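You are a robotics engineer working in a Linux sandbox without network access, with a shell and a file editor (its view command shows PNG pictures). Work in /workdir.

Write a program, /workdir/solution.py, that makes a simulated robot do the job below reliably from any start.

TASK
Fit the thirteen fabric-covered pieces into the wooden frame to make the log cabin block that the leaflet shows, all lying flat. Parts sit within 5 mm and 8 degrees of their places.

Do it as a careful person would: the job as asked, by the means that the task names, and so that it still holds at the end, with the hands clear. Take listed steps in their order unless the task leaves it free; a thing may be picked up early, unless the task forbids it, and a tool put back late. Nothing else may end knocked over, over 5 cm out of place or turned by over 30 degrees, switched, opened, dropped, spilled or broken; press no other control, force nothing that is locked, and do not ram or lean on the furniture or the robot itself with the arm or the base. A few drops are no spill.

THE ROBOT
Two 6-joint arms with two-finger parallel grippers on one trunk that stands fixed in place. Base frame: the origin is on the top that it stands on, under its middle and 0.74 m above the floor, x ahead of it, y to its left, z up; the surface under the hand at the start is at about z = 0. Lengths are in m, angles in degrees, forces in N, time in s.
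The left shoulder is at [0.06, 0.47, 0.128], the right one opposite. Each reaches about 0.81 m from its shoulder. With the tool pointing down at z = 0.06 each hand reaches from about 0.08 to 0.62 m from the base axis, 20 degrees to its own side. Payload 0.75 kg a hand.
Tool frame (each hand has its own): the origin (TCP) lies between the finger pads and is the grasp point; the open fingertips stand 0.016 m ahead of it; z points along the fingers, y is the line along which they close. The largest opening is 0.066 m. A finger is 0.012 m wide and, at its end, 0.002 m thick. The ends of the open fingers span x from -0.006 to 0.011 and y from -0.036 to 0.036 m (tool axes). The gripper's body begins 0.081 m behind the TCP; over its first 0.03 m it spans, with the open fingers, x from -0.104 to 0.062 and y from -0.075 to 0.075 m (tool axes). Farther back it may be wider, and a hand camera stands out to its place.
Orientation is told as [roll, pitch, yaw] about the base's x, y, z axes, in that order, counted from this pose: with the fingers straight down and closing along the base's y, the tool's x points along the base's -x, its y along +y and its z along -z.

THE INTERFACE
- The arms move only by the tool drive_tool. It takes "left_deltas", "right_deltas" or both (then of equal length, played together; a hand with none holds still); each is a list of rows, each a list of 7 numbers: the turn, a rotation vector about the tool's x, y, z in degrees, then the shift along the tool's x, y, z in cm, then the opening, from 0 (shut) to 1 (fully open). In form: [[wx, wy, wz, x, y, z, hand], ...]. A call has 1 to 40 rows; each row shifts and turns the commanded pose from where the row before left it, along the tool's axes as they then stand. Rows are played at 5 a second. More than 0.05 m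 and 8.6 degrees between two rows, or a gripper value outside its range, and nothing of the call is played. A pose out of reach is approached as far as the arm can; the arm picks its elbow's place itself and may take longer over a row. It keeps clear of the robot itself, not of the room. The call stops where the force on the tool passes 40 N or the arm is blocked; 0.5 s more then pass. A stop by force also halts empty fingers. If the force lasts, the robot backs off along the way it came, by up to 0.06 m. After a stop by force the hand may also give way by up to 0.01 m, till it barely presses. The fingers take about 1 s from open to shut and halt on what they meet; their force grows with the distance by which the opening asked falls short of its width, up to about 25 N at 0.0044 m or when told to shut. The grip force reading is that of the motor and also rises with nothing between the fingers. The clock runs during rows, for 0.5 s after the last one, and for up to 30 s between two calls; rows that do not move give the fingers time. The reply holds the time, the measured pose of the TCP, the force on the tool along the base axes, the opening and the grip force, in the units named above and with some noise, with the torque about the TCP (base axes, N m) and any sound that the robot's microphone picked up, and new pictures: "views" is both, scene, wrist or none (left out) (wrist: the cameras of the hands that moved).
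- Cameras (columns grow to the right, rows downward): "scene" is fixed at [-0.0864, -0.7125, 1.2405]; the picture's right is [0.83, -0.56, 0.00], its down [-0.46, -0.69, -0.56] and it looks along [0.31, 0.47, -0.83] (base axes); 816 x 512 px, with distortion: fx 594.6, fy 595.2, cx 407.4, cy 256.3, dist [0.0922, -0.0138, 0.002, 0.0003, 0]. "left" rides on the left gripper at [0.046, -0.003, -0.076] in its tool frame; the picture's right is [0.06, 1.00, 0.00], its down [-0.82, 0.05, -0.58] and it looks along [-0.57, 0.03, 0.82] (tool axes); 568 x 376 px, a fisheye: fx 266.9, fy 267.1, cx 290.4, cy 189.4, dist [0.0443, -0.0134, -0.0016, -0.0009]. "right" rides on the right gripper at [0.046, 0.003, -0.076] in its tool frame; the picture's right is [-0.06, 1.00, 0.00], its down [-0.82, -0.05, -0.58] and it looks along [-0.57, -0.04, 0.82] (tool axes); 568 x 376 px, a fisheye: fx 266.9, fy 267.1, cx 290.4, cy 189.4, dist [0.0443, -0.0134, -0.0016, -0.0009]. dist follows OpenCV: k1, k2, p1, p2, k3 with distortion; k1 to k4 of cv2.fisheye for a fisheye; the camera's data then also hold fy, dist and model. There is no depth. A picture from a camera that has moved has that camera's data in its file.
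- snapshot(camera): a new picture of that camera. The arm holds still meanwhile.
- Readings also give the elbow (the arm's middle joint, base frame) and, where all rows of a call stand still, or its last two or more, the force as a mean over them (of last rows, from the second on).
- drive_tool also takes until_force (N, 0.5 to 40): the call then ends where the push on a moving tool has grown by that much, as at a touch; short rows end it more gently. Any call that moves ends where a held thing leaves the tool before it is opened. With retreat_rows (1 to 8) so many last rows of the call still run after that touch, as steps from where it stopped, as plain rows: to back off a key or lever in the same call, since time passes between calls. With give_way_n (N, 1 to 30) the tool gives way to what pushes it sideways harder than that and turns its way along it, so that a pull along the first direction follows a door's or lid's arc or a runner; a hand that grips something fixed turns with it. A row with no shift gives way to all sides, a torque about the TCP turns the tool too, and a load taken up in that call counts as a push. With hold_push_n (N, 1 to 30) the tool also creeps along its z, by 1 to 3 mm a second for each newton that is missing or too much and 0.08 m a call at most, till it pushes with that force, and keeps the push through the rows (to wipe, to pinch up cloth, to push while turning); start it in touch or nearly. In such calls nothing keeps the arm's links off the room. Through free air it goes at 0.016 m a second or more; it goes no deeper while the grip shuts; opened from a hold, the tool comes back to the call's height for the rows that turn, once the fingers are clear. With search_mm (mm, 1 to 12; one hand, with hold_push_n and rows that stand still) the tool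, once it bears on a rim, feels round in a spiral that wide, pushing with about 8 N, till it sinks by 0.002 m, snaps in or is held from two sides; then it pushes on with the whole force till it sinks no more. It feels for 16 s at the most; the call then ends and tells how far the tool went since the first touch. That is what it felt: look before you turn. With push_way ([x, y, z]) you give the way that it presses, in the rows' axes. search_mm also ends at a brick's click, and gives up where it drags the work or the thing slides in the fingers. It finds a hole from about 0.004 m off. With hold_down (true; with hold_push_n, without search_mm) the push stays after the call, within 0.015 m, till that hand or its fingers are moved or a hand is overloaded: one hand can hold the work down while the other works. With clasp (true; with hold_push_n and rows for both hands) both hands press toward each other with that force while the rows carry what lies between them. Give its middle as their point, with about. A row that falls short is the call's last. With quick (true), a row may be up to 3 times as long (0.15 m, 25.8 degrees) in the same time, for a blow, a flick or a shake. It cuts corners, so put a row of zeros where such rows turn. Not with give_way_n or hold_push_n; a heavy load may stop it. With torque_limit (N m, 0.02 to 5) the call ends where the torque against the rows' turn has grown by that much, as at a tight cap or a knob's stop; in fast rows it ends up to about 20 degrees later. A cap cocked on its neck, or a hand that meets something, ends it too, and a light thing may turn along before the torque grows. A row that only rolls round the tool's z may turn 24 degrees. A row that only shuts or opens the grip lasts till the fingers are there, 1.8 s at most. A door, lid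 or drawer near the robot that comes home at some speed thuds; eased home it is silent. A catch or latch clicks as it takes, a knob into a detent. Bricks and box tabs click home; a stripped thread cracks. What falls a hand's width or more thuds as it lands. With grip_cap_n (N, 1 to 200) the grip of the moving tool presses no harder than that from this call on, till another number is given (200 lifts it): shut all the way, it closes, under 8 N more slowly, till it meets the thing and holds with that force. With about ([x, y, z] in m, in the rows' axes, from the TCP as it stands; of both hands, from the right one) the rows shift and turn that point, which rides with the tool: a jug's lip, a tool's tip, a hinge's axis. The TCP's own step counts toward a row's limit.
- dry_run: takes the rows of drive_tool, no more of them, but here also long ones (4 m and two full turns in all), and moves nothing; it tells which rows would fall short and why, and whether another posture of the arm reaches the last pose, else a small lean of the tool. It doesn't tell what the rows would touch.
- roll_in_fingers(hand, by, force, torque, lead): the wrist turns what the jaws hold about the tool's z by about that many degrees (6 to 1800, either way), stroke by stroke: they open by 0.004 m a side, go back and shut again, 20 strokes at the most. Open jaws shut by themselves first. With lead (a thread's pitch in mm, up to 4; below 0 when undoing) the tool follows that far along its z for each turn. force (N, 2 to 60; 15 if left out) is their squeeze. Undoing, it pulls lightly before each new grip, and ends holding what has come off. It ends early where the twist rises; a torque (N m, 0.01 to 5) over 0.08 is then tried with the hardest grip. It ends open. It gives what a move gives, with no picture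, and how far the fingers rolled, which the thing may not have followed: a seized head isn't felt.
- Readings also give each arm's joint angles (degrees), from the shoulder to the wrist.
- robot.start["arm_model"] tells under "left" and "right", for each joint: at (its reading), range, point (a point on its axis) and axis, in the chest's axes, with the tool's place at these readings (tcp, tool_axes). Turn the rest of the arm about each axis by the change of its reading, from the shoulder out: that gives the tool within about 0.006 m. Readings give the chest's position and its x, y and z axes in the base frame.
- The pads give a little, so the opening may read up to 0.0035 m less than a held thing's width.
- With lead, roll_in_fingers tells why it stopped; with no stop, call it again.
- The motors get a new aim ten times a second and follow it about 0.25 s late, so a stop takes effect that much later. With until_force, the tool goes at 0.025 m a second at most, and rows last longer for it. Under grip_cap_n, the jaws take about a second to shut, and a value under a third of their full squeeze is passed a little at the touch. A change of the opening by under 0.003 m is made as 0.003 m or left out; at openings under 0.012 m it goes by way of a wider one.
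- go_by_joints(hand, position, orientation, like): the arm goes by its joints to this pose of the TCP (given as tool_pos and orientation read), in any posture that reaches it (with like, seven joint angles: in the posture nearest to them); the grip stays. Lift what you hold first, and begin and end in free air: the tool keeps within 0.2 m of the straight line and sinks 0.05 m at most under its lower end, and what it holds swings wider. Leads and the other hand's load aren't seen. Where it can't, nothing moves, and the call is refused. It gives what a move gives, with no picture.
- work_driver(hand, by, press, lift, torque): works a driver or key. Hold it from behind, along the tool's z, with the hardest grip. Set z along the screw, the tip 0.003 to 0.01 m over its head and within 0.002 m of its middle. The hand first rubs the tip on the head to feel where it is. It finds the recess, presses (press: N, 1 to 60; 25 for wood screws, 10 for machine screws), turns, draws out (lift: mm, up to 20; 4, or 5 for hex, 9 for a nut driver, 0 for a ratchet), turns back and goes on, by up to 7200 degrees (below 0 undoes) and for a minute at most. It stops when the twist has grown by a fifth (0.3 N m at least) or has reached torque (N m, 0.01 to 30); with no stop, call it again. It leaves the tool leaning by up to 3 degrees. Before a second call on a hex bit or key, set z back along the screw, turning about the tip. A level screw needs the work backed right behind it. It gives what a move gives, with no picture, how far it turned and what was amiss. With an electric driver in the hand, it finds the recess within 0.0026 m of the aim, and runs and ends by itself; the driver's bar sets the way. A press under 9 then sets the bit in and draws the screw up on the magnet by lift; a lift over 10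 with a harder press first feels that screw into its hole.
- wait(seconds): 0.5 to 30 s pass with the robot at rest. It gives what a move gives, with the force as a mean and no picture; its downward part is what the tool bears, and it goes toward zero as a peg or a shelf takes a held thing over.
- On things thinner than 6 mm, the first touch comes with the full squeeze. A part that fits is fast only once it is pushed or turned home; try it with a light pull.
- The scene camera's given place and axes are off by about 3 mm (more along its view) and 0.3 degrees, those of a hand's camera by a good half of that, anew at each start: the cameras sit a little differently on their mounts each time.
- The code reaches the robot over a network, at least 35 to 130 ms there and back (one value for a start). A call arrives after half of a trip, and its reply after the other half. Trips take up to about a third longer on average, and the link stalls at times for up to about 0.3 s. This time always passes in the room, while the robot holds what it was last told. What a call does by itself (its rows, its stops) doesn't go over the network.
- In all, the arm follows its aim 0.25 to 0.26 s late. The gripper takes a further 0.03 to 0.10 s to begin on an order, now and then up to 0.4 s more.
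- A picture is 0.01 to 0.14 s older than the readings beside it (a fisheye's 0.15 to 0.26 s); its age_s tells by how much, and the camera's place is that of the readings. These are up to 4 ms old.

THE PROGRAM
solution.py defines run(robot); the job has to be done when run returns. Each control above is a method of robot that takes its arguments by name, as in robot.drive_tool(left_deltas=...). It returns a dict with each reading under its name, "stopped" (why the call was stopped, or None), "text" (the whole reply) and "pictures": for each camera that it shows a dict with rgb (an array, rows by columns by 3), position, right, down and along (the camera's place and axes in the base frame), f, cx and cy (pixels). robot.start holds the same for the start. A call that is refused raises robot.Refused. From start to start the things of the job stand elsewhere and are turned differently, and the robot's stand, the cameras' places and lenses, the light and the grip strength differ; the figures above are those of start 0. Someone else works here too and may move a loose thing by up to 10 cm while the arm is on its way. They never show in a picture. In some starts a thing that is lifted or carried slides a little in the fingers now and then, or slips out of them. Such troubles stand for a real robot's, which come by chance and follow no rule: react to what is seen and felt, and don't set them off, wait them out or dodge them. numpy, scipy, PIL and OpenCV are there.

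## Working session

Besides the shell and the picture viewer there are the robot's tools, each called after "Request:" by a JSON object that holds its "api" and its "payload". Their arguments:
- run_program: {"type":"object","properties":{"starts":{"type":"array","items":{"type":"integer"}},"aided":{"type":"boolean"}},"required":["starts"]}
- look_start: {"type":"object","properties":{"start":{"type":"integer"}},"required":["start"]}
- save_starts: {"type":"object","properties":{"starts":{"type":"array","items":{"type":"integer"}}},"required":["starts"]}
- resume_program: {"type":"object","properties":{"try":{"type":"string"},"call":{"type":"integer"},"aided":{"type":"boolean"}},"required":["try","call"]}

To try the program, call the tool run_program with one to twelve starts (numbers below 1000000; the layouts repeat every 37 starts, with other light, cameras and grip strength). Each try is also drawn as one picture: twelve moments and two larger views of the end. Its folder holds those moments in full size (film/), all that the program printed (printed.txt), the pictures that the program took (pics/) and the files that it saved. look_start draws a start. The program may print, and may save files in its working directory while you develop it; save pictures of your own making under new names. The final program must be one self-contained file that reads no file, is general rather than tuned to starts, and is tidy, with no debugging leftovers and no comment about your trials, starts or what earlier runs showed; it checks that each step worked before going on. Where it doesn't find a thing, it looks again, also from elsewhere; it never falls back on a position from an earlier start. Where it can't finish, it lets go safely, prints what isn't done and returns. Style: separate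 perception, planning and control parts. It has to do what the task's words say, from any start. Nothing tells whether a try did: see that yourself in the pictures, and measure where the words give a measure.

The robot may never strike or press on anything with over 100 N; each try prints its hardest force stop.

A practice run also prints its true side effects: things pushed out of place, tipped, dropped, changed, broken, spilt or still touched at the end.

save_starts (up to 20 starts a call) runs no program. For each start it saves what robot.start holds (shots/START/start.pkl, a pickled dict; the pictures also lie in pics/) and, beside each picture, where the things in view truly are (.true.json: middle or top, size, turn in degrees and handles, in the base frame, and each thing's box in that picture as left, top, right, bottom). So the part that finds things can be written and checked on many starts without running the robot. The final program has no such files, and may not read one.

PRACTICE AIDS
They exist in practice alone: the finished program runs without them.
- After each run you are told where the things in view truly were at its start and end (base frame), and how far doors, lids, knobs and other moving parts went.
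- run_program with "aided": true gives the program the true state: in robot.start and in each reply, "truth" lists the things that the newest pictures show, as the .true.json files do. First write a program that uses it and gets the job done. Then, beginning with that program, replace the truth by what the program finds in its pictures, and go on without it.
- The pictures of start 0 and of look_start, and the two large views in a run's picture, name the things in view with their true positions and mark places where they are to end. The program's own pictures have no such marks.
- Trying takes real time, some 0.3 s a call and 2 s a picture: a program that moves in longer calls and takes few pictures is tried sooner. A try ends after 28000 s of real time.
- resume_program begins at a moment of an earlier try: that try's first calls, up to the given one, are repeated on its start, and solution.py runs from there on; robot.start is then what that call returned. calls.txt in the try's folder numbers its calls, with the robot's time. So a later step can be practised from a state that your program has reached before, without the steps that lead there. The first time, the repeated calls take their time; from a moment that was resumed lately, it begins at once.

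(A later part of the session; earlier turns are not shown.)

```bash
cd /workdir; cat src/e_model.py; cat dev/dump2.py; cat dev/wrap.py
```

```text
# ---------------------------------------------------------------------------
# Arm model: kinematics, and the difference between readings and truth
# ---------------------------------------------------------------------------

DOWN = np.diag([-1.0, 1.0, -1.0])


def tool_reading(reply, side):
    axes = Rotation.from_euler("xyz", reply[side + "_orientation"], degrees=True).as_matrix()
    return pose(reply[side + "_tool_pos"], axes @ DOWN)


class Kinematics:
    JOINTS = [0, 1, 3, 4, 5, 6]

    def __init__(self, start, side):
        model = start["arm_model"][side]
        chest = pose(start["chest position"], np.array(start["chest axes"]).T)
        self.sign = 1 if side == "left" else -1
        self.rest = np.array(model["at"])[self.JOINTS] * DEG
        self.limits = np.array(model["range"])[self.JOINTS] * DEG
        self.points = transform(chest, model["point"])[self.JOINTS]
        self.axes = unit(np.array(model["axis"])[self.JOINTS] @ chest[:3, :3].T)
        tool = chest @ pose(model["tcp"], np.array(model["tool_axes"]).T)
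        self.tool = pose(tool[:3, 3], Rotation.from_matrix(tool[:3, :3]).as_matrix())
        self.wrist = transform(inverse(self.tool), self.points[4])
        self.span = np.linalg.norm(np.diff(self.points[[1, 2, 4]], axis=0), axis=1).sum()

    def chain(self, joints):
        """The tool's pose, and a point on and the direction of each joint's axis."""
        total, points, axes = np.eye(4), [], []
        for point, axis, angle in zip(self.points, self.axes, joints - self.rest):
            points.append(transform(total, point))
            axes.append(total[:3, :3] @ axis)
            turned = turn(axis * angle)
            total = total @ pose(point - turned @ point, turned)
        return total @ self.tool, np.array(points), np.array(axes)

    def forward(self, joints):
        return self.chain(joints)[0]

    def guess(self, tool):
        ahead, left, _ = transform(tool, self.wrist) - self.points[0]
        heading = np.arctan2(-self.sign * left, ahead)
        roll = wrapped(heading + self.sign * (yaw_of(tool) - np.pi))
        return np.array([heading, 0.3, 1.3, 0, 1.4, roll])

    def wrist_roll(self, tool):
        """The tool's yaw from the arm's heading, counted the way round that the last joint goes."""
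        rough, solved = self.guess(tool)[5], self.solve(tool)
        return rough if solved is None else solved[5] + wrapped(rough - solved[5])

    def solve(self, tool, near=None):
        """Joint angles that put the tool there, or None."""
        if np.linalg.norm(transform(tool, self.wrist) - self.points[1]) > self.span:
            return None
        joints = self.guess(tool) if near is None else np.array(near)
        for _ in range(25):
            reached, points, axes = self.chain(joints)
            miss = difference(tool, reached)
            if np.abs(miss).max() < 1e-6:
                return wrapped(joints) if near is None else joints
            slope = np.c_[np.cross(axes, reached[:3, 3] - points), axes]
            joints += np.clip(np.linalg.solve(slope @ slope.T + 1e-7 * np.eye(6), slope @ miss), -0.4, 0.4)
        return None


class Calibration:
    """Kalman filter over joint offsets, the arm's place on the mat and the camera's seat on the hand."""

    PRIOR = np.r_[np.array([0.5, 0.25, 0.3, 2, 2, 2]) * DEG,
                  np.array([12, 12, 0.3]) * MM, np.full(3, 0.2 * DEG),
                  np.full(3, 1.5 * MM), np.full(3, 0.2 * DEG)]
    DRIFT = np.array([0.04, 0.04, 0.04, 0.12, 0.12, 0.06]) * DEG
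    NOISE = np.r_[np.full(3, 0.15 * MM), np.full(3, 0.04 * DEG)]

    def __init__(self, kinematics, mount):
        self.kinematics, self.given_mount = kinematics, mount
        self.state = np.zeros(len(self.PRIOR))
        self.covariance = np.diag(self.PRIOR ** 2)
        self.last_joints = None

    @property
    def base(self):
        foot = self.kinematics.points[0]
        return nudged(pose(foot), self.state[6:12]) @ pose(-foot)

    @property
    def mount(self):
        return nudged(self.given_mount, self.state[12:])

    def tool(self, joints):
        """Where the tool truly is at these joint readings."""
        return self.base @ self.kinematics.forward(joints + self.state[:6])

    def joints(self, tool, near=None):
        """The joint readings at which the tool is truly there, or None."""
        offsets = self.state[:6]
        joints = self.kinematics.solve(inverse(self.base) @ tool, None if near is None else near + offsets)
        return None if joints is None else joints - offsets

    def slope(self, joints):
        tool, points, axes = self.kinematics.chain(joints + self.state[:6])
        camera = (tool @ self.mount)[:3, 3]
        zero, eye = np.zeros((3, 3)), np.eye(3)
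        lever = np.cross(eye, camera - points[0]).T
        return np.block([[np.cross(axes, camera - points).T, eye, lever, tool[:3, :3], zero],
                         [axes.T, zero, eye, zero, tool[:3, :3]]])

    def update(self, joints, camera, covariance):
        """Takes in a measured camera pose; False if it contradicts what is known, even allowing for a load."""
        travel = 0 if self.last_joints is None else np.abs(joints - self.last_joints).max()
        self.last_joints, before = joints, self.state
        for drift, limit in ((np.clip(travel / (20 * DEG), 0.3, 1), 30), (10, 60)):
            known = self.covariance + np.diag(np.r_[self.DRIFT ** 2 * drift, np.zeros(12)])
            for _ in range(3):
                slope = self.slope(joints)
                miss = difference(camera, self.tool(joints) @ self.mount) + slope @ (self.state - before)
                weight = np.linalg.inv(slope @ known @ slope.T + covariance + np.diag(self.NOISE ** 2))
                gain = known @ slope.T @ weight
                self.state = before + gain @ miss
            if miss @ weight @ miss < limit:
                self.covariance = known - gain @ slope @ known
                return True
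            self.state = before
        self.covariance[:6, :6] += np.diag(self.DRIFT ** 2) * 4
        return False

    def shift_origin(self, shift):
        self.state[6:9] += shift
"""Replays a run with its own version and saves the inputs of the perception steps: VERSION RUN..."""
import sys,importlib.util,pickle,copy,os,cv2,numpy as np
spec=importlib.util.spec_from_file_location('sol','/workdir/v/sol_%s.py'%sys.argv[1]);sol=importlib.util.module_from_spec(spec);sys.modules['sol']=sol;spec.loader.exec_module(sol)
import rec,wrap
if sys.argv[2].startswith('027'): wrap.impatient(2)
dev=sol.Arm.develop
def develop(self,p):
    v=dev(self,p);v.mat=self.mat;v.side=self.side;v.n=R.n;return v
sol.Arm.develop=develop
def pk(v): return dict(png=cv2.imencode('.png',v.rgb)[1],pose=v.pose,focal=v.focal,centre=v.centre,lens=v.lens,open=cv2.imencode('.png',v.open)[1],mat=v.mat,side=v.side,n=v.n,on_grid=v.on_grid)
def sc(s):
    top,s.top=s.top,None;r=pickle.dumps(s);s.top=top;return r
def spy(name):
    f=getattr(sol.Scene,name)
    def g(s,*a):
        views=a[-1];c=dict(kind=name,n=R.n,scene=sc(s),views=[pk(v) for v in views],piece=s.pieces.index(a[0]) if len(a)>1 else None,truth=dict(T))
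        c['result']=r=f(s,*a);c['after']=sc(s)
        if name!='is_undisturbed' or c['piece']==0: pickle.dump(c,F);F.flush()
        if name=='take_stock':
            K[0]+=1
            if K[0]>=6: raise rec.End('enough')
        return r
    setattr(sol.Scene,name,g)
for n in('take_stock','measure','is_undisturbed'): spy(n)
os.makedirs('/workdir/v/cases',exist_ok=True);sol.print=lambda *a:None
class Rp(rec.Replay):
    def __getattr__(s,name):
        c=super().__getattr__(name)
        def call(**kw):
            r=c(**kw)
            for t in r.get('truth') or (): 
                if 'size' in t: T[t['name'],tuple(t['size']),tuple(t['centre'])]=(s.n,t)
            return r
        return call
for run in sys.argv[2:]:
    R=Rp(run);F=open('/workdir/v/cases/%s.pkl'%run,'wb');T={};K=[0]
    try: sol.run(R)
    except rec.End as e: print(run,e,R.n)
    else: print(run,'done',R.n)
"""Practice wrapper: runs sol.run with logging."""
import traceback,time,types,os
import rec
from viz import *
import sol
def fmt(d): return '[%4.1f %4.1f %4.1f|%5.2f %5.2f %5.2f]'%(*d[:3]/MM,*d[3:]/DEG)
def hook(robot,out='.',pictures=True,stream=None):
    log=stream or open(out+'/notes.txt','w')
    def note(tag,**k):
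        s='%d t%.0f %s'%(robot.n,robot.last['clock'],tag)
        if tag=='candidate': s+=' %s %s h%.2f q%.2f c%.2f'%(k['piece'],np.round(k['fit'].pose[:3,3]*1000),k['height'],k['fit'].quality,k['cover'])
        elif tag=='survey': s+=' missing %s'%[str(p) for p in k['scene'].loose if p.pose is None]
        elif tag.startswith('find'): s+=' q%.2f %s %.1f'%(k['fit'].quality,np.round(k['fit'].pose[:2,3]*1000),yaw_of(k['fit'].pose)/DEG)
        elif tag=='plan': g=k['grip'];s+=' %s %s direct %d lean %.0f along %.2f twist %.0f roll %.0f'%(k['piece'],g.side,g.direct,g.lean/DEG,g.along,g.twist/DEG,g.roll/DEG)
        elif 'fit' in k:
            f=k['fit'];A=np.kron(np.eye(2),k['guess'][:3,:3]);s+=' q%.2f n%d g%s '%(f.quality,f.support,''.join('%d'%v.on_grid for v in k['views']))+fmt(A.T@difference(f.pose,k['guess']))
            if 'cover' in k: s+=' c%.2f l%.2f'%(k['cover'],f.likeness)
            if 'tool' in k: h=inverse(k['tool'])@f.pose;s+=' hand '+fmt(np.r_[h[:3,3],turn_vector(h[:3,:3]@DOWN)])
            if pictures: cv2.imwrite(out+'/n%03d_%s.jpg'%(robot.n,tag),np.hstack([draw(v,k['boxes'],f.pose,k.get('others',())) for v in k['views']]))
        elif tag=='step':
            arm=k['arm'];ax=arm.reach.scene.slot(k['piece'])[:3,:3];A=np.kron(np.eye(2),ax)
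            s+=' %s %s F%s'%(k['k'],fmt(A.T@difference(arm.tool@arm.held,k['end']@arm.held)),np.round(ax.T@robot.last[arm.side+'_force']))
        else: s+=' '+' '.join(fmt(v) if n=='miss' else '%s=%s'%(n,v) for n,v in k.items())
        print(s,file=log,flush=True)
    sol.note=note
def run(robot):
    robot=rec.Rec(robot);hook(robot);keep_states(robot)
    sol.print=lambda *a:print(*a,file=open('said.txt','a'))
    try: sol.run(robot)
    except Exception: traceback.print_exc(file=open('said.txt','a'));raise
def inject(robot,p,seed,most):
    """Practice only: lets go of held pieces on the way."""
    rng=np.random.default_rng(seed);follow=sol.Arm.follow;left=[most];seen={}
    def f(self,path,rest=1,touching=False):
        if self.held is not None and self.grips and not touching and len(path)>3 and left[0]>0 and np.linalg.norm((path[-1]-self.tool)[:3,3])>.015 and rng.random()<p:
            left[0]-=1;k=int(rng.integers(2,len(path)+1));rows,self.aim,self.way=self.rows(path[:k])
            for r in rows[-3:]: r[6]=.5
            self.play(rows);self.play(self.still_rows(1));self.aim,self.way=self.reading,np.zeros(6)
            raise sol.Trouble('injected slip')
        return follow(self,path,rest,touching)
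    sol.Arm.follow=f
import pickle,copy
def save_state(job,name):
    robot=job.arms['left'].robot;top=job.scene.top
    for a in job.arms.values(): a.robot=None
    job.scene.top=None
    try: pickle.dump(job,open(name,'wb'))
    finally:
        job.scene.top=top
        for a in job.arms.values(): a.robot=robot
def keep_states(robot,out='.'):
    att=sol.Job.attempt
    def attempt(self,piece):
        save_state(self,out+'/state%03d.pkl'%robot.n);return att(self,piece)
    sol.Job.attempt=attempt
    chk=sol.Job.check_block
    def check(self):
        save_state(self,out+'/state%03d.pkl'%robot.n);return chk(self)
    sol.Job.check_block=check
def resume(robot,name,todo):
    """Goes on from a saved state."""
    robot=rec.Rec(robot);hook(robot);keep_states(robot)
    sol.print=lambda *a:print(*a,file=open('said.txt','a'))
    job=pickle.load(open(name,'rb'))
    for a in job.arms.values(): a.robot=robot
    for p in job.scene.pieces:
        for k,v in vars(sol.log_cabin()[0]).items(): vars(p).setdefault(k,v)
    try: todo(job);job.finish();sol.print('loose',*job.scene.loose)
    except Exception: traceback.print_exc(file=open('said.txt','a'));raise
def impatient(tries=3):
    """Practice only: fewer tries a piece, and on with the next one."""
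    def fit(self,piece):
        self.in_work=piece
        for _ in range(tries+3):
            try: self.free_hands();self.attempt(piece)
            except sol.Trouble as t:
                sol.print(f"Trying again with the {piece}: {t}.");sol.note("trouble",piece=str(piece),why=str(t));piece.troubles=getattr(piece,'troubles',0)+1
                if piece.troubles>=tries: break
            if piece.fitted: break
        return True
    def build(self):
        for p in self.scene.loose: self.fit(p)
        if not self.scene.loose: self.check_block()
    sol.Job.fit=fit;sol.Job.build=build
```

```bash
cd /workdir; cat src/f_plan.py
```

```text
# ---------------------------------------------------------------------------
# Planning
# ---------------------------------------------------------------------------

GRIP_DEPTH = 7.5 * MM
TRAVEL_HEIGHT = 82 * MM
STRAIGHT_ELBOW = 11 * DEG
SHOULDER_SWING = np.array([-66, 76.5]) * DEG
HANDOVER_COST = 1.8
LEANS = np.arange(-40, 41, 8) * DEG
FITTING_LEANS = LEANS[2:-2]
JAMMING_ANGLE = 10 * DEG
TOPPLING_ROLL = 47 * DEG


def surface_points(low, high, spacing=18 * MM):
    ticks = [np.linspace(a, b, int((b - a) / spacing) + 2) for a, b in zip(low, high)]
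    points = np.array(list(itertools.product(*ticks)))
    return points[(np.isclose(points, low) | np.isclose(points, high)).any(1)]


# The hand in the tool's axes: as points, and as the balls (x, y, z, radius) that the robot keeps clear of its own arm.
PALM_POINTS = np.vstack([surface_points((-0.04, -0.075, -0.13), (0.065, 0.075, -0.08)),
                         surface_points((-0.115, -0.035, -0.17), (-0.04, 0.035, -0.08)),
                         surface_points((-0.045, -0.045, -0.24), (0.045, 0.045, -0.13))])
HAND_POINTS = np.vstack([surface_points((-0.006, -0.03, -0.02), (0.011, 0.03, 0.016)),
                         surface_points((-0.015, -0.06, -0.08), (0.03, 0.06, -0.04)), PALM_POINTS])
HAND_BALLS = np.array([(x, way * y, z, radius) for way in (1, -1) for x, y, z, radius in
                       ((5, 8, 11, 4), (0, 41, -35, 25), (-93, 24, -129, 16), (-2, 32, -90, 49))]) * MM


def grip_pose(piece_pose, lean=0.0, along=0.0, roll=0.0):
    """The tool's pose for gripping a piece across its width. It may lean along the piece and roll about it."""
    depth = GRIP_DEPTH + 8 * MM * abs(np.sin(roll))
    tips = pose((along, 0, PIECE_HEIGHT / 2 - depth), turn(X * roll) @ turn(Y * lean) @ DOWN)
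    return piece_pose @ tips @ pose(-Z * FINGERTIP)


def fingertips(opening):
    return np.array(list(itertools.product((-6 * MM, 6 * MM), (-opening / 2, opening / 2), (FINGERTIP,))))


def lifted(tool):
    return at_height(tool, max(TRAVEL_HEIGHT, tool[2, 3] + 35 * MM))


def load_points(piece, held):
    return transform(held, surface_points(-piece.box.size / 2, piece.box.size / 2))


def eased(count):
    return (1 - np.cos(np.linspace(0, np.pi, count + 1)[1:])) / 2


def line(start, end, fractions):
    step = difference(end, start)
    return [nudged(start, step * fraction) for fraction in fractions]


def slow_line(start, end, shift=1.5 * MM, angle=2 * DEG):
    step = difference(end, start)
    count = int(max(np.linalg.norm(step[:3]) / shift, np.linalg.norm(step[3:]) / angle)) + 1
    return line(start, end, np.arange(1, count + 1) / count)


def eased_line(start, end, shift=12 * MM):
    step = difference(end, start)
    return line(start, end, eased(int(max(np.linalg.norm(step[:3]) / shift, np.linalg.norm(step[3:]) / (3.5 * DEG))) + 2))


def cheapest_first(options, first_cost, further_cost):
    """Yields the options of finite cost, the cheapest first. The further cost is worked out only where it matters."""
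    queue = []
    for order, option in enumerate(sorted(options, key=first_cost)):
        while queue and queue[0][0] <= first_cost(option):
            yield heapq.heappop(queue)[2]
        cost = first_cost(option) + further_cost(option)
        if cost < np.inf:
            heapq.heappush(queue, (cost, order, option))
    yield from (option for _, _, option in sorted(queue))


class Reach:
    """Judges poses and lays out routes for one arm among the known obstacles."""

    def __init__(self, calibration, scene):
        self.calibration, self.kinematics, self.scene = calibration, calibration.kinematics, scene

    def clearance(self, tool, load=None):
        points = transform(tool, HAND_POINTS if load is None else np.vstack([HAND_POINTS, load]))
        return min(box.distance(points).min() for box in self.scene.obstacles)

    def own_clearance(self, joints):
        """The hand's distance from its own upper arm and from the arm's foot."""
        tool, (_, shoulder, elbow, *_), _ = self.kinematics.chain(joints)
        body = np.vstack([np.c_[np.linspace(shoulder, elbow, 12), np.full(12, 0.04)], (shoulder[0] + 0.007, shoulder[1], 0.035, 0.11)])
        apart = np.linalg.norm(transform(tool, HAND_BALLS[:, :3])[:, None] - body[:, :3], axis=-1)
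        return (apart - body[:, 3] - HAND_BALLS[:, 3:]).min()

    def cost(self, tool, load=None, margin=12 * MM):
        """How awkward a pose is; infinite where it is out of reach or too near something."""
        clearance, palm = self.clearance(tool, load), transform(tool, PALM_POINTS)[:, 2].min()
        joints = self.calibration.joints(tool) if clearance >= margin and palm > 28 * MM else None
        if joints is None:
            return np.inf
        low, high = np.vstack([SHOULDER_SWING, self.kinematics.limits[1:] + np.array([3, -3]) * DEG]).T
        room, bend, own = np.minimum(joints - low, high - joints).min(), joints[2] - STRAIGHT_ELBOW, self.own_clearance(joints)
        if bend < 15 * DEG or room < DEG or own < 4 * MM:
            return np.inf
        return float(4 * ramp(bend, 55 * DEG, 15 * DEG) ** 2 + ramp(room, 5 * DEG, DEG) + 2 * ramp(own, 25 * MM, 4 * MM)
                     + ramp(clearance, 35 * MM, 12 * MM) + ramp(palm, 45 * MM, 28 * MM) + 0.5 * ramp(abs(joints[5]), 130 * DEG, 175 * DEG))

    def visit_cost(self, tools, load=None):
        """The cost of coming down from the travel height through these poses."""
        worst = 0.0
        for tool in [*tools, lifted(tools[0])]:
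            worst = max(worst, self.cost(tool, load) if worst < np.inf else worst)
        return worst

    def first_viewpoint(self, tool):
        """A pose from which to look at what lies at a grip: back along the tool's axis, or else straight above."""
        back = shifted(tool, tool[:3, 2] * (lifted(tool) - tool)[2, 3] / tool[2, 2])
        return back if self.cost(back) < self.cost(lifted(tool)) + 1.5 else lifted(tool)

    def second_viewpoint(self, first, piece):
        """A pose beside the first from which the piece's height and its nearer end show."""
        sideways, backward = unit(first[:3, 1] * (1, 1, 0)), unit(first[:3, 0] * (1, 1, 0))
        best = max(0.0, piece.length / 2 - 40 * MM)
        options = [(shifted(first, sideways * side + backward * back + Z * 15 * MM), (best - back) / 0.05 + (40 * MM - abs(side)) / 0.03)
                   for side in np.array([40, -40, 20, -20, 0]) * MM for back in (best, best / 2, 0, -30 * MM) if side or back]
        return min(options, key=lambda option: 0.5 * self.cost(option[0]) + option[1])[0]

    def arc(self, start, end, inward, upward):
        """Poses along a swing about the shoulder that bulges inward and upward by so much."""
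        shoulder, sign = self.kinematics.points[0], self.kinematics.sign
        places = np.array([start[:3, 3], end[:3, 3]]) - shoulder
        radius, heading = np.hypot(places[:, 0], places[:, 1]), np.arctan2(places[:, 1], places[:, 0])
        roll = [self.kinematics.wrist_roll(tool) for tool in (start, end)]
        yaw = yaw_of(start) + np.array([0, sign * (roll[1] - roll[0]) + heading[1] - heading[0]])
        leans = [turn_vector(turn(-Z * angle) @ tool[:3, :3] @ DOWN @ turn(Z * np.pi)) for angle, tool in zip(yaw, (start, end))]
        length = np.linalg.norm([np.ptp(radius), np.ptp(heading) * radius.max(), np.ptp(places[:, 2])]) + abs(inward) + upward
        count = int(max(length / (22 * MM), (np.ptp(yaw) + np.linalg.norm(leans[1] - leans[0])) / (4.5 * DEG))) + 3
        poses = []
        for fraction in eased(count):
            mix, bulge = np.array([1 - fraction, fraction]), np.sin(np.pi * fraction)
            place = turn(Z * (mix @ heading)) @ X * (mix @ radius - inward * bulge) + Z * (mix @ places[:, 2] + upward * bulge)
            poses.append(pose(shoulder + place, turn(Z * (mix @ yaw)) @ turn(mix @ leans) @ turn(Z * np.pi) @ DOWN))
        return poses

    def routes(self, start, end, load=None):
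        """Clear routes between two poses, the most direct first."""
        margin = min(12 * MM, self.clearance(start, load) - MM, self.clearance(end, load) - MM)
        for upward, inward in itertools.product((0, 0.08), (0, 0.03, 0.06, -0.05, 0.1, 0.15, -0.1, 0.2)):
            poses = self.arc(start, end, inward, upward)
            leaving = [tool for tool in poses[:-1:2] if np.linalg.norm((tool - start)[:3, 3]) > 20 * MM]
            if all(self.cost(tool, load, margin) < np.inf for tool in leaving):
                yield poses


def insertion_poses(scene, piece):
    """The held piece's poses from above its slot until it is level inside it.

    One end dips in, short of its wall, is pushed against that wall, and keeps
    pushing while the other end comes down. Between walls on all sides, a corner dips.
    """
    slot, (rim_ahead, rim_behind, outer_rim, _), enclosed = scene.slot(piece), scene.rims(piece), scene.is_enclosed(piece)
    dip, spare, back = (4.2 + 0.5 * piece.cells) * MM, (2.5 + 0.3 * piece.cells) * MM, -(3.5 + 0.4 * piece.cells) * MM
    pitch = np.arcsin(max(0.0, rim_behind - rim_ahead + dip + spare) / piece.length)
    roll = np.arcsin((dip + spare) / CELL) * enclosed
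    corner = np.array([piece.length, CELL, -PIECE_HEIGHT]) / 2

    def posed(along, outward, height, tilt):
        place = transform(slot, corner + (along, outward, 0))
        axes = slot[:3, :3] @ turn(np.array([-roll, pitch, 0]) * tilt)
        return pose(np.r_[place[:2], height], axes) @ pose(-corner)

    push = np.array([2.5, 3.5]) * MM
    outward = push if enclosed else (0.8 * back, 0.8 * back)
    return [posed(back, back, FRAME_FLOOR + PIECE_HEIGHT + 6 * MM, 1),
            posed(back, back, rim_ahead - dip, 1),
            posed(push[0], outward[0], rim_ahead - dip, 1),
            posed(push[1], outward[1], min(rim_ahead, rim_behind, outer_rim) - 6.5 * MM, 0)]


def insertion_tools(scene, piece, quarters, held):
    return [turned_about(step, quarters) @ inverse(held) for step in insertion_poses(scene, piece)]


def seating_poses(scene, piece, level, held):
    """The tool's poses with the level piece against the outer wall, and then as deep as floor and fingertips allow."""
    place = transform(scene.slot(piece), (0.5 * MM, 2.5 * MM, 0))
    home = pose(place, level[:3, :3]) @ inverse(held)
    tips = transform(home, fingertips(0))[:, 2].min()
    return shifted(home, Z * (level[2, 3] - place[2])), shifted(home, Z * max(MM, max(scene.rims(piece)[2:]) + MM - tips))


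@dataclass
class Grip:
    """How an arm takes a piece, and whether it carries it straight to its slot or puts it down for another grip.

    The tool may lean along the piece, grip it off its middle (by a share of its
    length) and roll about it. A twisted grip only turns the piece on the table:
    the fingers jam before they are square on it, and it would swing if lifted.
    """

    side: str
    quarters: int
    lean: float
    along: float = 0.0
    twist: float = 0.0
    roll: float = 0.0
    direct: bool = False

    @property
    def awkwardness(self):
        return (self.lean / (20 * DEG)) ** 2 + (self.along / 0.18) ** 2 + abs(self.twist) / (16 * DEG) + abs(self.roll) / (4 * DEG)

    @property
    def span(self):
        """The least opening that fits round the piece."""
        return CELL / np.cos(self.twist) + 20 * MM * abs(np.tan(self.twist)) + 8 * MM * abs(np.sin(self.roll))

    def gripped(self, piece, where, short_by=0.0):
        """The pose of a piece that lies there once the fingers have shut on it, or have nearly turned it square."""
        square = where if abs(roll_of(where)) > 6 * DEG else without_roll(where)
        turned = flat_pose(self.along * piece.length, 0, 0, self.twist - np.sign(self.twist) * short_by)
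        return square @ turned @ pose(-X * self.along * piece.length)

    def tool(self, piece, where):
        return grip_pose(self.gripped(piece, where), self.lean, self.along * piece.length, self.roll)

    def room(self, piece, where, neighbours):
        """The room for the fingertips beside the piece, and for the piece where it is twisted to."""
        points = transform(self.tool(piece, where), fingertips(self.span))
        if self.twist:
            points = np.vstack([points, load_points(piece, self.gripped(piece, where))])
        return min(box.distance(points).min() for box in neighbours if box.material != "wood")

    def opening(self, piece, where, neighbours):
        return min(FULL_OPENING, self.span + np.clip(2 * (self.room(piece, where, neighbours) - 3 * MM), 6 * MM, 11 * MM))


def sits_well(piece, held):
    """Whether a held piece is flat side down, and gripped deep enough to hold and high enough to go into its slot."""
    depth = PIECE_HEIGHT / 2 - transform(inverse(held), Z * FINGERTIP)[2]
    return not piece.on_side and 3 * MM < depth < 12 * MM


def placings(scene, reach, piece, held):
    """The cost and the quarter turns of each way in which the held piece can go into its slot."""
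    poses, load = insertion_poses(scene, piece), load_points(piece, held)
    costs = [(reach.visit_cost([turned_about(poses[step], quarters) @ inverse(held) for step in (0, 3)], load), quarters)
             for quarters in piece.turns]
    return sorted(option for option in costs if option[0] < np.inf)


def placing_cost(scene, reaches, piece, grip):
    if abs(grip.lean) > FITTING_LEANS[-1] or abs(grip.along) > 0.25 or grip.twist or grip.roll:
        return np.inf
    return min(placings(scene, reaches[grip.side], piece, inverse(grip.tool(piece, np.eye(4)))), default=[np.inf])[0]


def grip_costs(scene, reaches, piece):
    """The cost of getting the piece into its slot from each plain grip, straight or after a regrip; the best first."""
    rated = []
    for side in reaches:
        grips = [Grip(side, 0, lean) for lean in LEANS]
        costs = np.array([grip.awkwardness + placing_cost(scene, reaches, piece, grip) for grip in grips])
        rated += [(min(cost, grip.awkwardness + HANDOVER_COST + costs.min()), grip) for cost, grip in zip(costs, grips)]
    return sorted(rated, key=lambda option: option[0])


def plan_grips(scene, reaches, piece):
    """Yields the ways to take a piece, the best first."""
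    neighbours, where = scene.neighbours(piece), piece.pose
    handover = HANDOVER_COST * (1 + piece.handovers) + min(grip_costs(scene, reaches, piece)[0][0], 10)

    def further_cost(grip):
        turned = turned_about(where, grip.quarters)
        cost = reaches[grip.side].visit_cost([grip.tool(piece, turned)])
        if cost == np.inf:
            return cost
        placing = np.inf if piece.on_side else placing_cost(scene, reaches, piece, grip)
        grip.direct = placing < handover
        hides_tilt = piece.cells < 3 and grip.lean > 10 * DEG
        return cost + min(placing, handover) + hides_tilt + 7 * ramp(grip.room(piece, turned, neighbours), 11 * MM, 2 * MM) ** 2

    offsets = (0.0, -0.2, 0.2, -0.33, 0.33) if piece.cells > 2 else (0.0,)
    twists, rolls = np.array([0, -20, 20, -40, 40]) * DEG * (piece.cells > 1), np.array([0, -12, 12, -24, 24]) * DEG
    choices = itertools.product(reaches, piece.turns, LEANS, offsets, set(twists), rolls)
    return cheapest_first(itertools.starmap(Grip, choices), lambda grip: grip.awkwardness, further_cost)


def free_places(scene, piece):
    """The poses in which a piece would lie clear on the frame's floor, the mat or a board."""
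    top, (floor, *others) = scene.top, scene.neighbours(piece) + scene.obstacles
    room, inside = np.min([box.ground_distance(top.points) for box in others], 0), floor.ground_distance(top.points) < 0
    outside = top.table() * ~inside * (room > 12 * MM)
    grounds = ((inside * (room > 3 * MM), FRAME_FLOOR, 1, 0.99), (outside * top.materials["mat"], 0.0, 2, 0.92),
               (outside * top.materials["wood"], BOARD_HEIGHT, 2, 0.92))
    size, places = (piece.length + 12 * MM, CELL + (100 if piece.on_side else 26) * MM), []
    for (ground, height, step, share), angle in itertools.product(grounds, np.arange(0, 180, 30) * DEG):
        spots = transform(scene.frame, np.array(list(itertools.product(*[range(-28, 29, step)] * 2, [0]))) * CELL / 2)
        yaw = yaw_of(scene.frame) + angle
        free = top.at(top.mean(ground.astype(np.float32), yaw, (0, 0), size), spots) > share
        places += [flat_pose(x, y, height + piece.box.size[2] / 2, yaw + half) for x, y, _ in spots[free] for half in (0, np.pi)]
    return places


def resting_places(scene, reaches, side, piece, held):
    """Yields poses in which an arm can put a piece down for a better grip, the best first.

    A piece that is on its side is best pressed down on an edge, rolled so far that it topples flat.
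    """
    load, takers = load_points(piece, held), grip_costs(scene, reaches, piece)

    def on_edge(place, roll):
        rise = (PIECE_HEIGHT * abs(np.sin(roll)) + CELL * np.cos(roll) - CELL) / 2 - 3 * MM
        return place @ pose(Z * rise, turn(X * roll))

    def first_cost(place):
        return 10 * np.linalg.norm((place - scene.frame)[:2, 3]) - 8 * abs(roll_of(place))

    def further_cost(place):
        put, take = reaches[side].visit_cost([place @ inverse(held)], load), 6.0
        for (cost, grip), quarters in itertools.product(takers, piece.turns):
            if cost < take and put < np.inf and not piece.on_side:
                take = min(take, cost + reaches[grip.side].visit_cost([grip.tool(piece, turned_about(place, quarters))]))
        return put + take

    places = sorted(free_places(scene, piece), key=first_cost)[:1500]
    if piece.on_side:
        places += [on_edge(place, way * TOPPLING_ROLL) for place in places for way in (1, -1)]
    return cheapest_first(places, first_cost, further_cost)


def finger_rise(scene, piece, grip, opening):
    """How far to raise a grip to keep the fingertips off the frame and the fitted pieces; infinite if too little is left to hold."""
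    tips = transform(grip.tool(piece, piece.pose), fingertips(opening + MM))
    rise = max(0.0, top_height(scene.block(scene.frame), tips) + MM - tips[:, 2].min())
    return rise if rise < 4.5 * MM + (piece.box.size[2] - PIECE_HEIGHT) / 2 else np.inf


def has_room(scene, piece, grip):
    return finger_rise(scene, piece, grip, grip.opening(piece, piece.pose, scene.neighbours(piece))) < np.inf


def plan_drag(scene, piece):
    """Where to press on a piece and how to drag it, so that the fingers have most room beside it; None if there is no way."""
    boxes = [box for box in scene.neighbours(piece) + scene.obstacles if box.material != "wood"]
    level, body = without_roll(piece.pose), load_points(piece, piece.pose)
    tips = [transform(grip_pose(turned_about(level, quarters)), fingertips(CELL)) for quarters in piece.turns]

    def room(points):
        return min(box.distance(points).min() for box in boxes)

    def worth(shift):
        free = all(room(body + shift * share) > min(room(body), 0) - MM for share in (0.5, 1))
        return min(max(room(points + shift) for points in tips), 15 * MM) - np.linalg.norm(shift) / 10 if free else 0

    ways = [turn(Z * (yaw_of(level) + angle)) @ X for angle in np.arange(0, 360, 45) * DEG]
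    shift = max((way * distance * MM for way in ways for distance in (12, 18, 25, 35)), key=worth)
    spot = shifted(level, -unit(shift) * 2 * MM + Z * ((piece.box.size[2] - PIECE_HEIGHT) / 2 + 2.5 * MM))
    return (spot, shift) if worth(shift) > 4 * MM else None


def higher_end(scene, piece):
    """The spot in a piece's slot over which it stands highest."""
    _, ahead, behind = scene.misfit(piece, piece.pose)
    return scene.slot(piece) @ pose(piece.middles[-1] * np.clip((ahead - behind) / (3 * MM), -1, 1))


def pressing_poses(reaches, spot):
    """The arms and poses for pressing with shut fingers on a piece that lies at that spot, the best first."""
    choices = itertools.product(reaches, range(4), FITTING_LEANS)
    options = [(side, grip_pose(turned_about(spot, quarters), lean), abs(lean) / (8 * DEG)) for side, quarters, lean in choices]
    return [option[:2] for option in cheapest_first(options, lambda option: option[2], lambda option: reaches[option[0]].visit_cost([option[1]]))]


# For two rounds of looking: the left tool's x, y and z, and its pitch and yaw in degrees. The right arm mirrors them.
VIEWPOINTS = (((0.33, 0.13, 0.22, 0, 0), (0.21, 0.10, 0.24, 0, 0), (0.15, 0.21, 0.24, 26, 0),
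               (0.22, 0.32, 0.24, 0, 0), (0.43, 0.31, 0.24, 0, 0), (0.31, 0.48, 0.24, 0, 0)),
              ((0.39, 0.09, 0.19, 0, 0), (0.27, 0.08, 0.19, 0, 0), (0.16, 0.12, 0.2, 10, 0), (0.13, 0.24, 0.2, 15, -30),
               (0.27, 0.27, 0.19, 0, 0), (0.46, 0.35, 0.19, 0, 0), (0.42, 0.52, 0.19, 0, 0), (0.28, 0.55, 0.2, 15, 0)))
PARKING = VIEWPOINTS[0][-1]


def viewpoint(sign, x, y, z, pitch, yaw):
    return pose((x, sign * y, z), turn(Z * sign * yaw * DEG) @ turn(Y * pitch * DEG) @ DOWN)


def block_viewpoints(scene, reaches):
    """Four poses above the frame, shared out among the arms that reach them best."""
    x, y = scene.frame[:2, 3]
    spots = [viewpoint(1, x + ahead, y + way * aside, 0.12, 0, 0) for way in (1, -1) for ahead, aside in ((-0.045, 0.04), (0, 0.02))]
    takers = [min(reaches, key=lambda side: reaches[side].cost(spot) - reaches[side].kinematics.sign * (spot[1, 3] - y)) for spot in spots]
    return {side: [spot for spot, taker in zip(spots, takers) if taker == side] for side in reaches}
```

```bash
cd /workdir; cat src/g_arm.py
```

```text
# ---------------------------------------------------------------------------
# Control: one arm
# ---------------------------------------------------------------------------

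class Trouble(Exception):
    """A step could not be made or did not work."""


class Friction:
    """Learns how far each joint trails its command: a sag, plus friction against the way it last moved."""

    def __init__(self):
        self.state = np.array([[0, 0.2], [0.4, 0.7], [0, 0.55], [0, 0.2], [0, 0.25], [0, 0.25]]) * DEG
        self.covariance = np.tile(np.diag([0.4 * DEG, 0.12 * DEG]) ** 2, (6, 1, 1))

    def lag(self, way):
        return self.state[:, 0] + self.state[:, 1] * way

    def learn(self, way, lag, travel):
        self.covariance += np.diag([0.02 * DEG + min(0.01 * travel, 0.2 * DEG), 0.01 * DEG]) ** 2
        slope = np.c_[np.ones(6), way]
        spread = np.einsum("jab,jb->ja", self.covariance, slope)
        noise = 0.05 * DEG + min(0.01 * travel, 0.15 * DEG)
        gain = spread / ((spread * slope).sum(1, keepdims=True) + noise ** 2)
        self.state = np.clip(self.state + gain * (lag - self.lag(way))[:, None], (-2.2 * DEG, 0), (2.2 * DEG, 1.1 * DEG))
        self.covariance -= gain[:, :, None] * spread[:, None, :]


class Arm:
    def __init__(self, robot, side, scene):
        self.robot, self.side = robot, side
        self.kinematics = Kinematics(robot.start, side)
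        self.aim = tool_reading(robot.start, side)
        self.calibration = Calibration(self.kinematics, inverse(self.aim) @ View(robot.start["pictures"][side]).pose)
        self.reach = Reach(self.calibration, scene)
        self.friction = Friction()
        self.way = np.zeros(6)
        self.opening = FULL_OPENING
        self.mat, self.held = USUAL_MAT, None
        self.read(robot.start)

    def read(self, reply):
        self.reading = tool_reading(reply, self.side)
        joints = np.array(reply[self.side + "_joint angles"])[Kinematics.JOINTS] * DEG
        solved = self.kinematics.solve(self.reading, joints)
        self.joints = joints if solved is None else solved
        self.gap = reply[self.side + "_finger_gap"]

    @property
    def tool(self):
        return self.calibration.tool(self.joints)

    @property
    def grips(self):
        return self.opening == 0 and self.gap > 15 * MM

    def is_held_up(self, tool):
        """Whether something keeps the tool from coming down to that pose."""
        return self.tool[2, 3] > tool[2, 3] + 2.7 * MM

    def develop(self, picture):
        """The view of a picture just taken; it also refines the calibration."""
        view = View(picture)
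        view.pose = self.tool @ self.calibration.mount
        located = locate_on_grid(view)
        view.on_grid = located is not None and self.calibration.update(self.joints, *located)
        view.pose = self.tool @ self.calibration.mount
        view.mask_fingers(self.calibration.mount, self.gap)
        mat = mat_colour(view.rgb) if view.on_grid else None
        self.mat = self.mat if mat is None else mat
        view.materials = material_maps(view.rgb, self.mat)
        return view

    def look(self):
        return self.develop(self.robot.snapshot(camera=self.side)["pictures"][self.side])

    def joints_toward(self, tool, near):
        """The joint readings for a pose, drawn toward the shoulder as far as it lies out of reach."""
        inward = unit((self.kinematics.points[0] - tool[:3, 3]) * (1, 1, 0))
        for shift in np.arange(0, 50, 2) * MM:
            joints = self.calibration.joints(shifted(tool, inward * shift), near)
            if joints is not None and joints[2] > STRAIGHT_ELBOW + 9 * DEG:
                return joints
        raise Trouble("it is out of reach")

    def rows(self, path, longest=1):
        """Rows that lead the joints through these true poses in spite of their lag, the last aim, and the joints' ways."""
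        rows, aim, way, joints, anchor = [], self.aim, self.way, self.joints, self.joints
        for tool in path:
            joints = self.joints_toward(tool, joints)
            moves = np.abs(joints - anchor) > 0.04 * DEG
            way, anchor = np.where(moves, np.sign(joints - anchor), way), np.where(moves, joints, anchor)
            aimed = np.clip(joints + self.friction.lag(way), *(self.kinematics.limits + np.array([1, -1]) * DEG).T)
            if np.abs(aimed - joints).max() > 6 * DEG:
                raise Trouble("a joint is at its end")
            target = self.kinematics.forward(aimed)
            step = difference(target, aim)
            parts = int(max(np.linalg.norm(step[:3]) / (48 * MM), np.linalg.norm(step[3:]) / (8.3 * DEG)) / longest) + 1
            for target in line(aim, target, np.arange(1, parts + 1) / parts):
                local = inverse(aim) @ target
                rows.append([*(turn_vector(local[:3, :3]) / DEG).tolist(), *(local[:3, 3] * 100).tolist(),
                             float(self.opening / FULL_OPENING)])
                aim = target
        return rows, aim, way

    def can_follow(self, path, onward=(), opening=None):
        """Asks the robot whether it would meet itself or fall short on this path, and onward with that opening."""
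        try:
            rows = self.rows(path[::-1][::len(path) // 20 + 1][::-1] + list(onward), longest=10)[0]
            for row in rows[-len(onward):] if opening else ():
                row[6] = float(opening / FULL_OPENING)
            return "short" not in self.robot.dry_run(**{self.side + "_deltas": rows})["text"]
        except (Trouble, self.robot.Refused):
            return False

    def play(self, rows):
        for first in range(0, len(rows), 40):
            reply = self.robot.drive_tool(**{self.side + "_deltas": rows[first:first + 40]})
            self.read(reply)
            if reply["stopped"] or "short" in reply["text"] or "out of reach" in reply["text"]:
                self.aim, self.way = self.reading, np.zeros(6)
                raise Trouble(reply["stopped"] or "fell short")

    def still_rows(self, count):
        return [[0.0] * 6 + [float(self.opening / FULL_OPENING)]] * count

    def follow(self, path, rest=1, touching=False):
        before = self.joints
        rows, self.aim, self.way = self.rows(path)
        self.play(rows + self.still_rows(rest))
        aimed = self.kinematics.solve(self.aim, self.joints)
        if aimed is not None and not touching:
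            self.friction.learn(self.way, aimed - self.joints, np.abs(self.joints - before).max())

    def move(self, tool, rest=1, touching=False):
        self.follow(eased_line(self.tool, tool), rest, touching)

    def rise(self):
        if self.tool[2, 3] < TRAVEL_HEIGHT - 8 * MM:
            self.move(at_height(self.tool, TRAVEL_HEIGHT))

    def travel(self, tool, load=None, onward=(), opening=None):
        """Goes there if there is a clear route from which the poses onward can be reached too; returns whether it did."""
        self.rise()
        for path in itertools.islice(self.reach.routes(self.tool, tool, load), 4):
            if self.can_follow(path, onward, opening):
                self.follow(path)
                return True
        return False

    def settle(self, tool, shift=MM, angle=0.5 * DEG, tries=3):
        """Corrects the pose in free air until it is that near."""
        for _ in range(tries):
            miss = difference(tool, self.tool)
            if np.linalg.norm(miss[:3] * (1, 1, 0.7)) < shift and np.linalg.norm(miss[3:] * (0.7, 0.7, 1)) < angle:
                return
            self.follow(line(self.tool, tool, (0.3, 0.6, 0.85, 1)), rest=0)

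    def lower(self, path, shift, angle):
        """Follows a path down and settles at its end; False if something holds the tool up, which then isn't taken for lag."""
        friction = copy.deepcopy(self.friction)
        self.follow(path, rest=0)
        self.settle(path[-1], shift, angle, 2)
        if self.is_held_up(path[-1]):
            self.friction = friction
        return not self.is_held_up(path[-1])

    def slide(self, start, end, way=Z, within=1.2 * MM, most=3 * MM):
        """Moves slowly while touching; then, till it is within so much of the end along that way, aims beyond it."""
        self.follow(slow_line(start, end), rest=0, touching=True)
        trim = 0.0
        for _ in range(4):
            miss = (end - self.tool)[:3, 3] @ way
            if abs(miss) < within or abs(trim) >= most:
                return
            trim = np.clip(trim + 0.6 * miss, -most, most)
            self.follow([shifted(end, way * trim)], rest=0, touching=True)

    def set_opening(self, opening):
        self.opening = opening
        self.play(self.still_rows(1))
```

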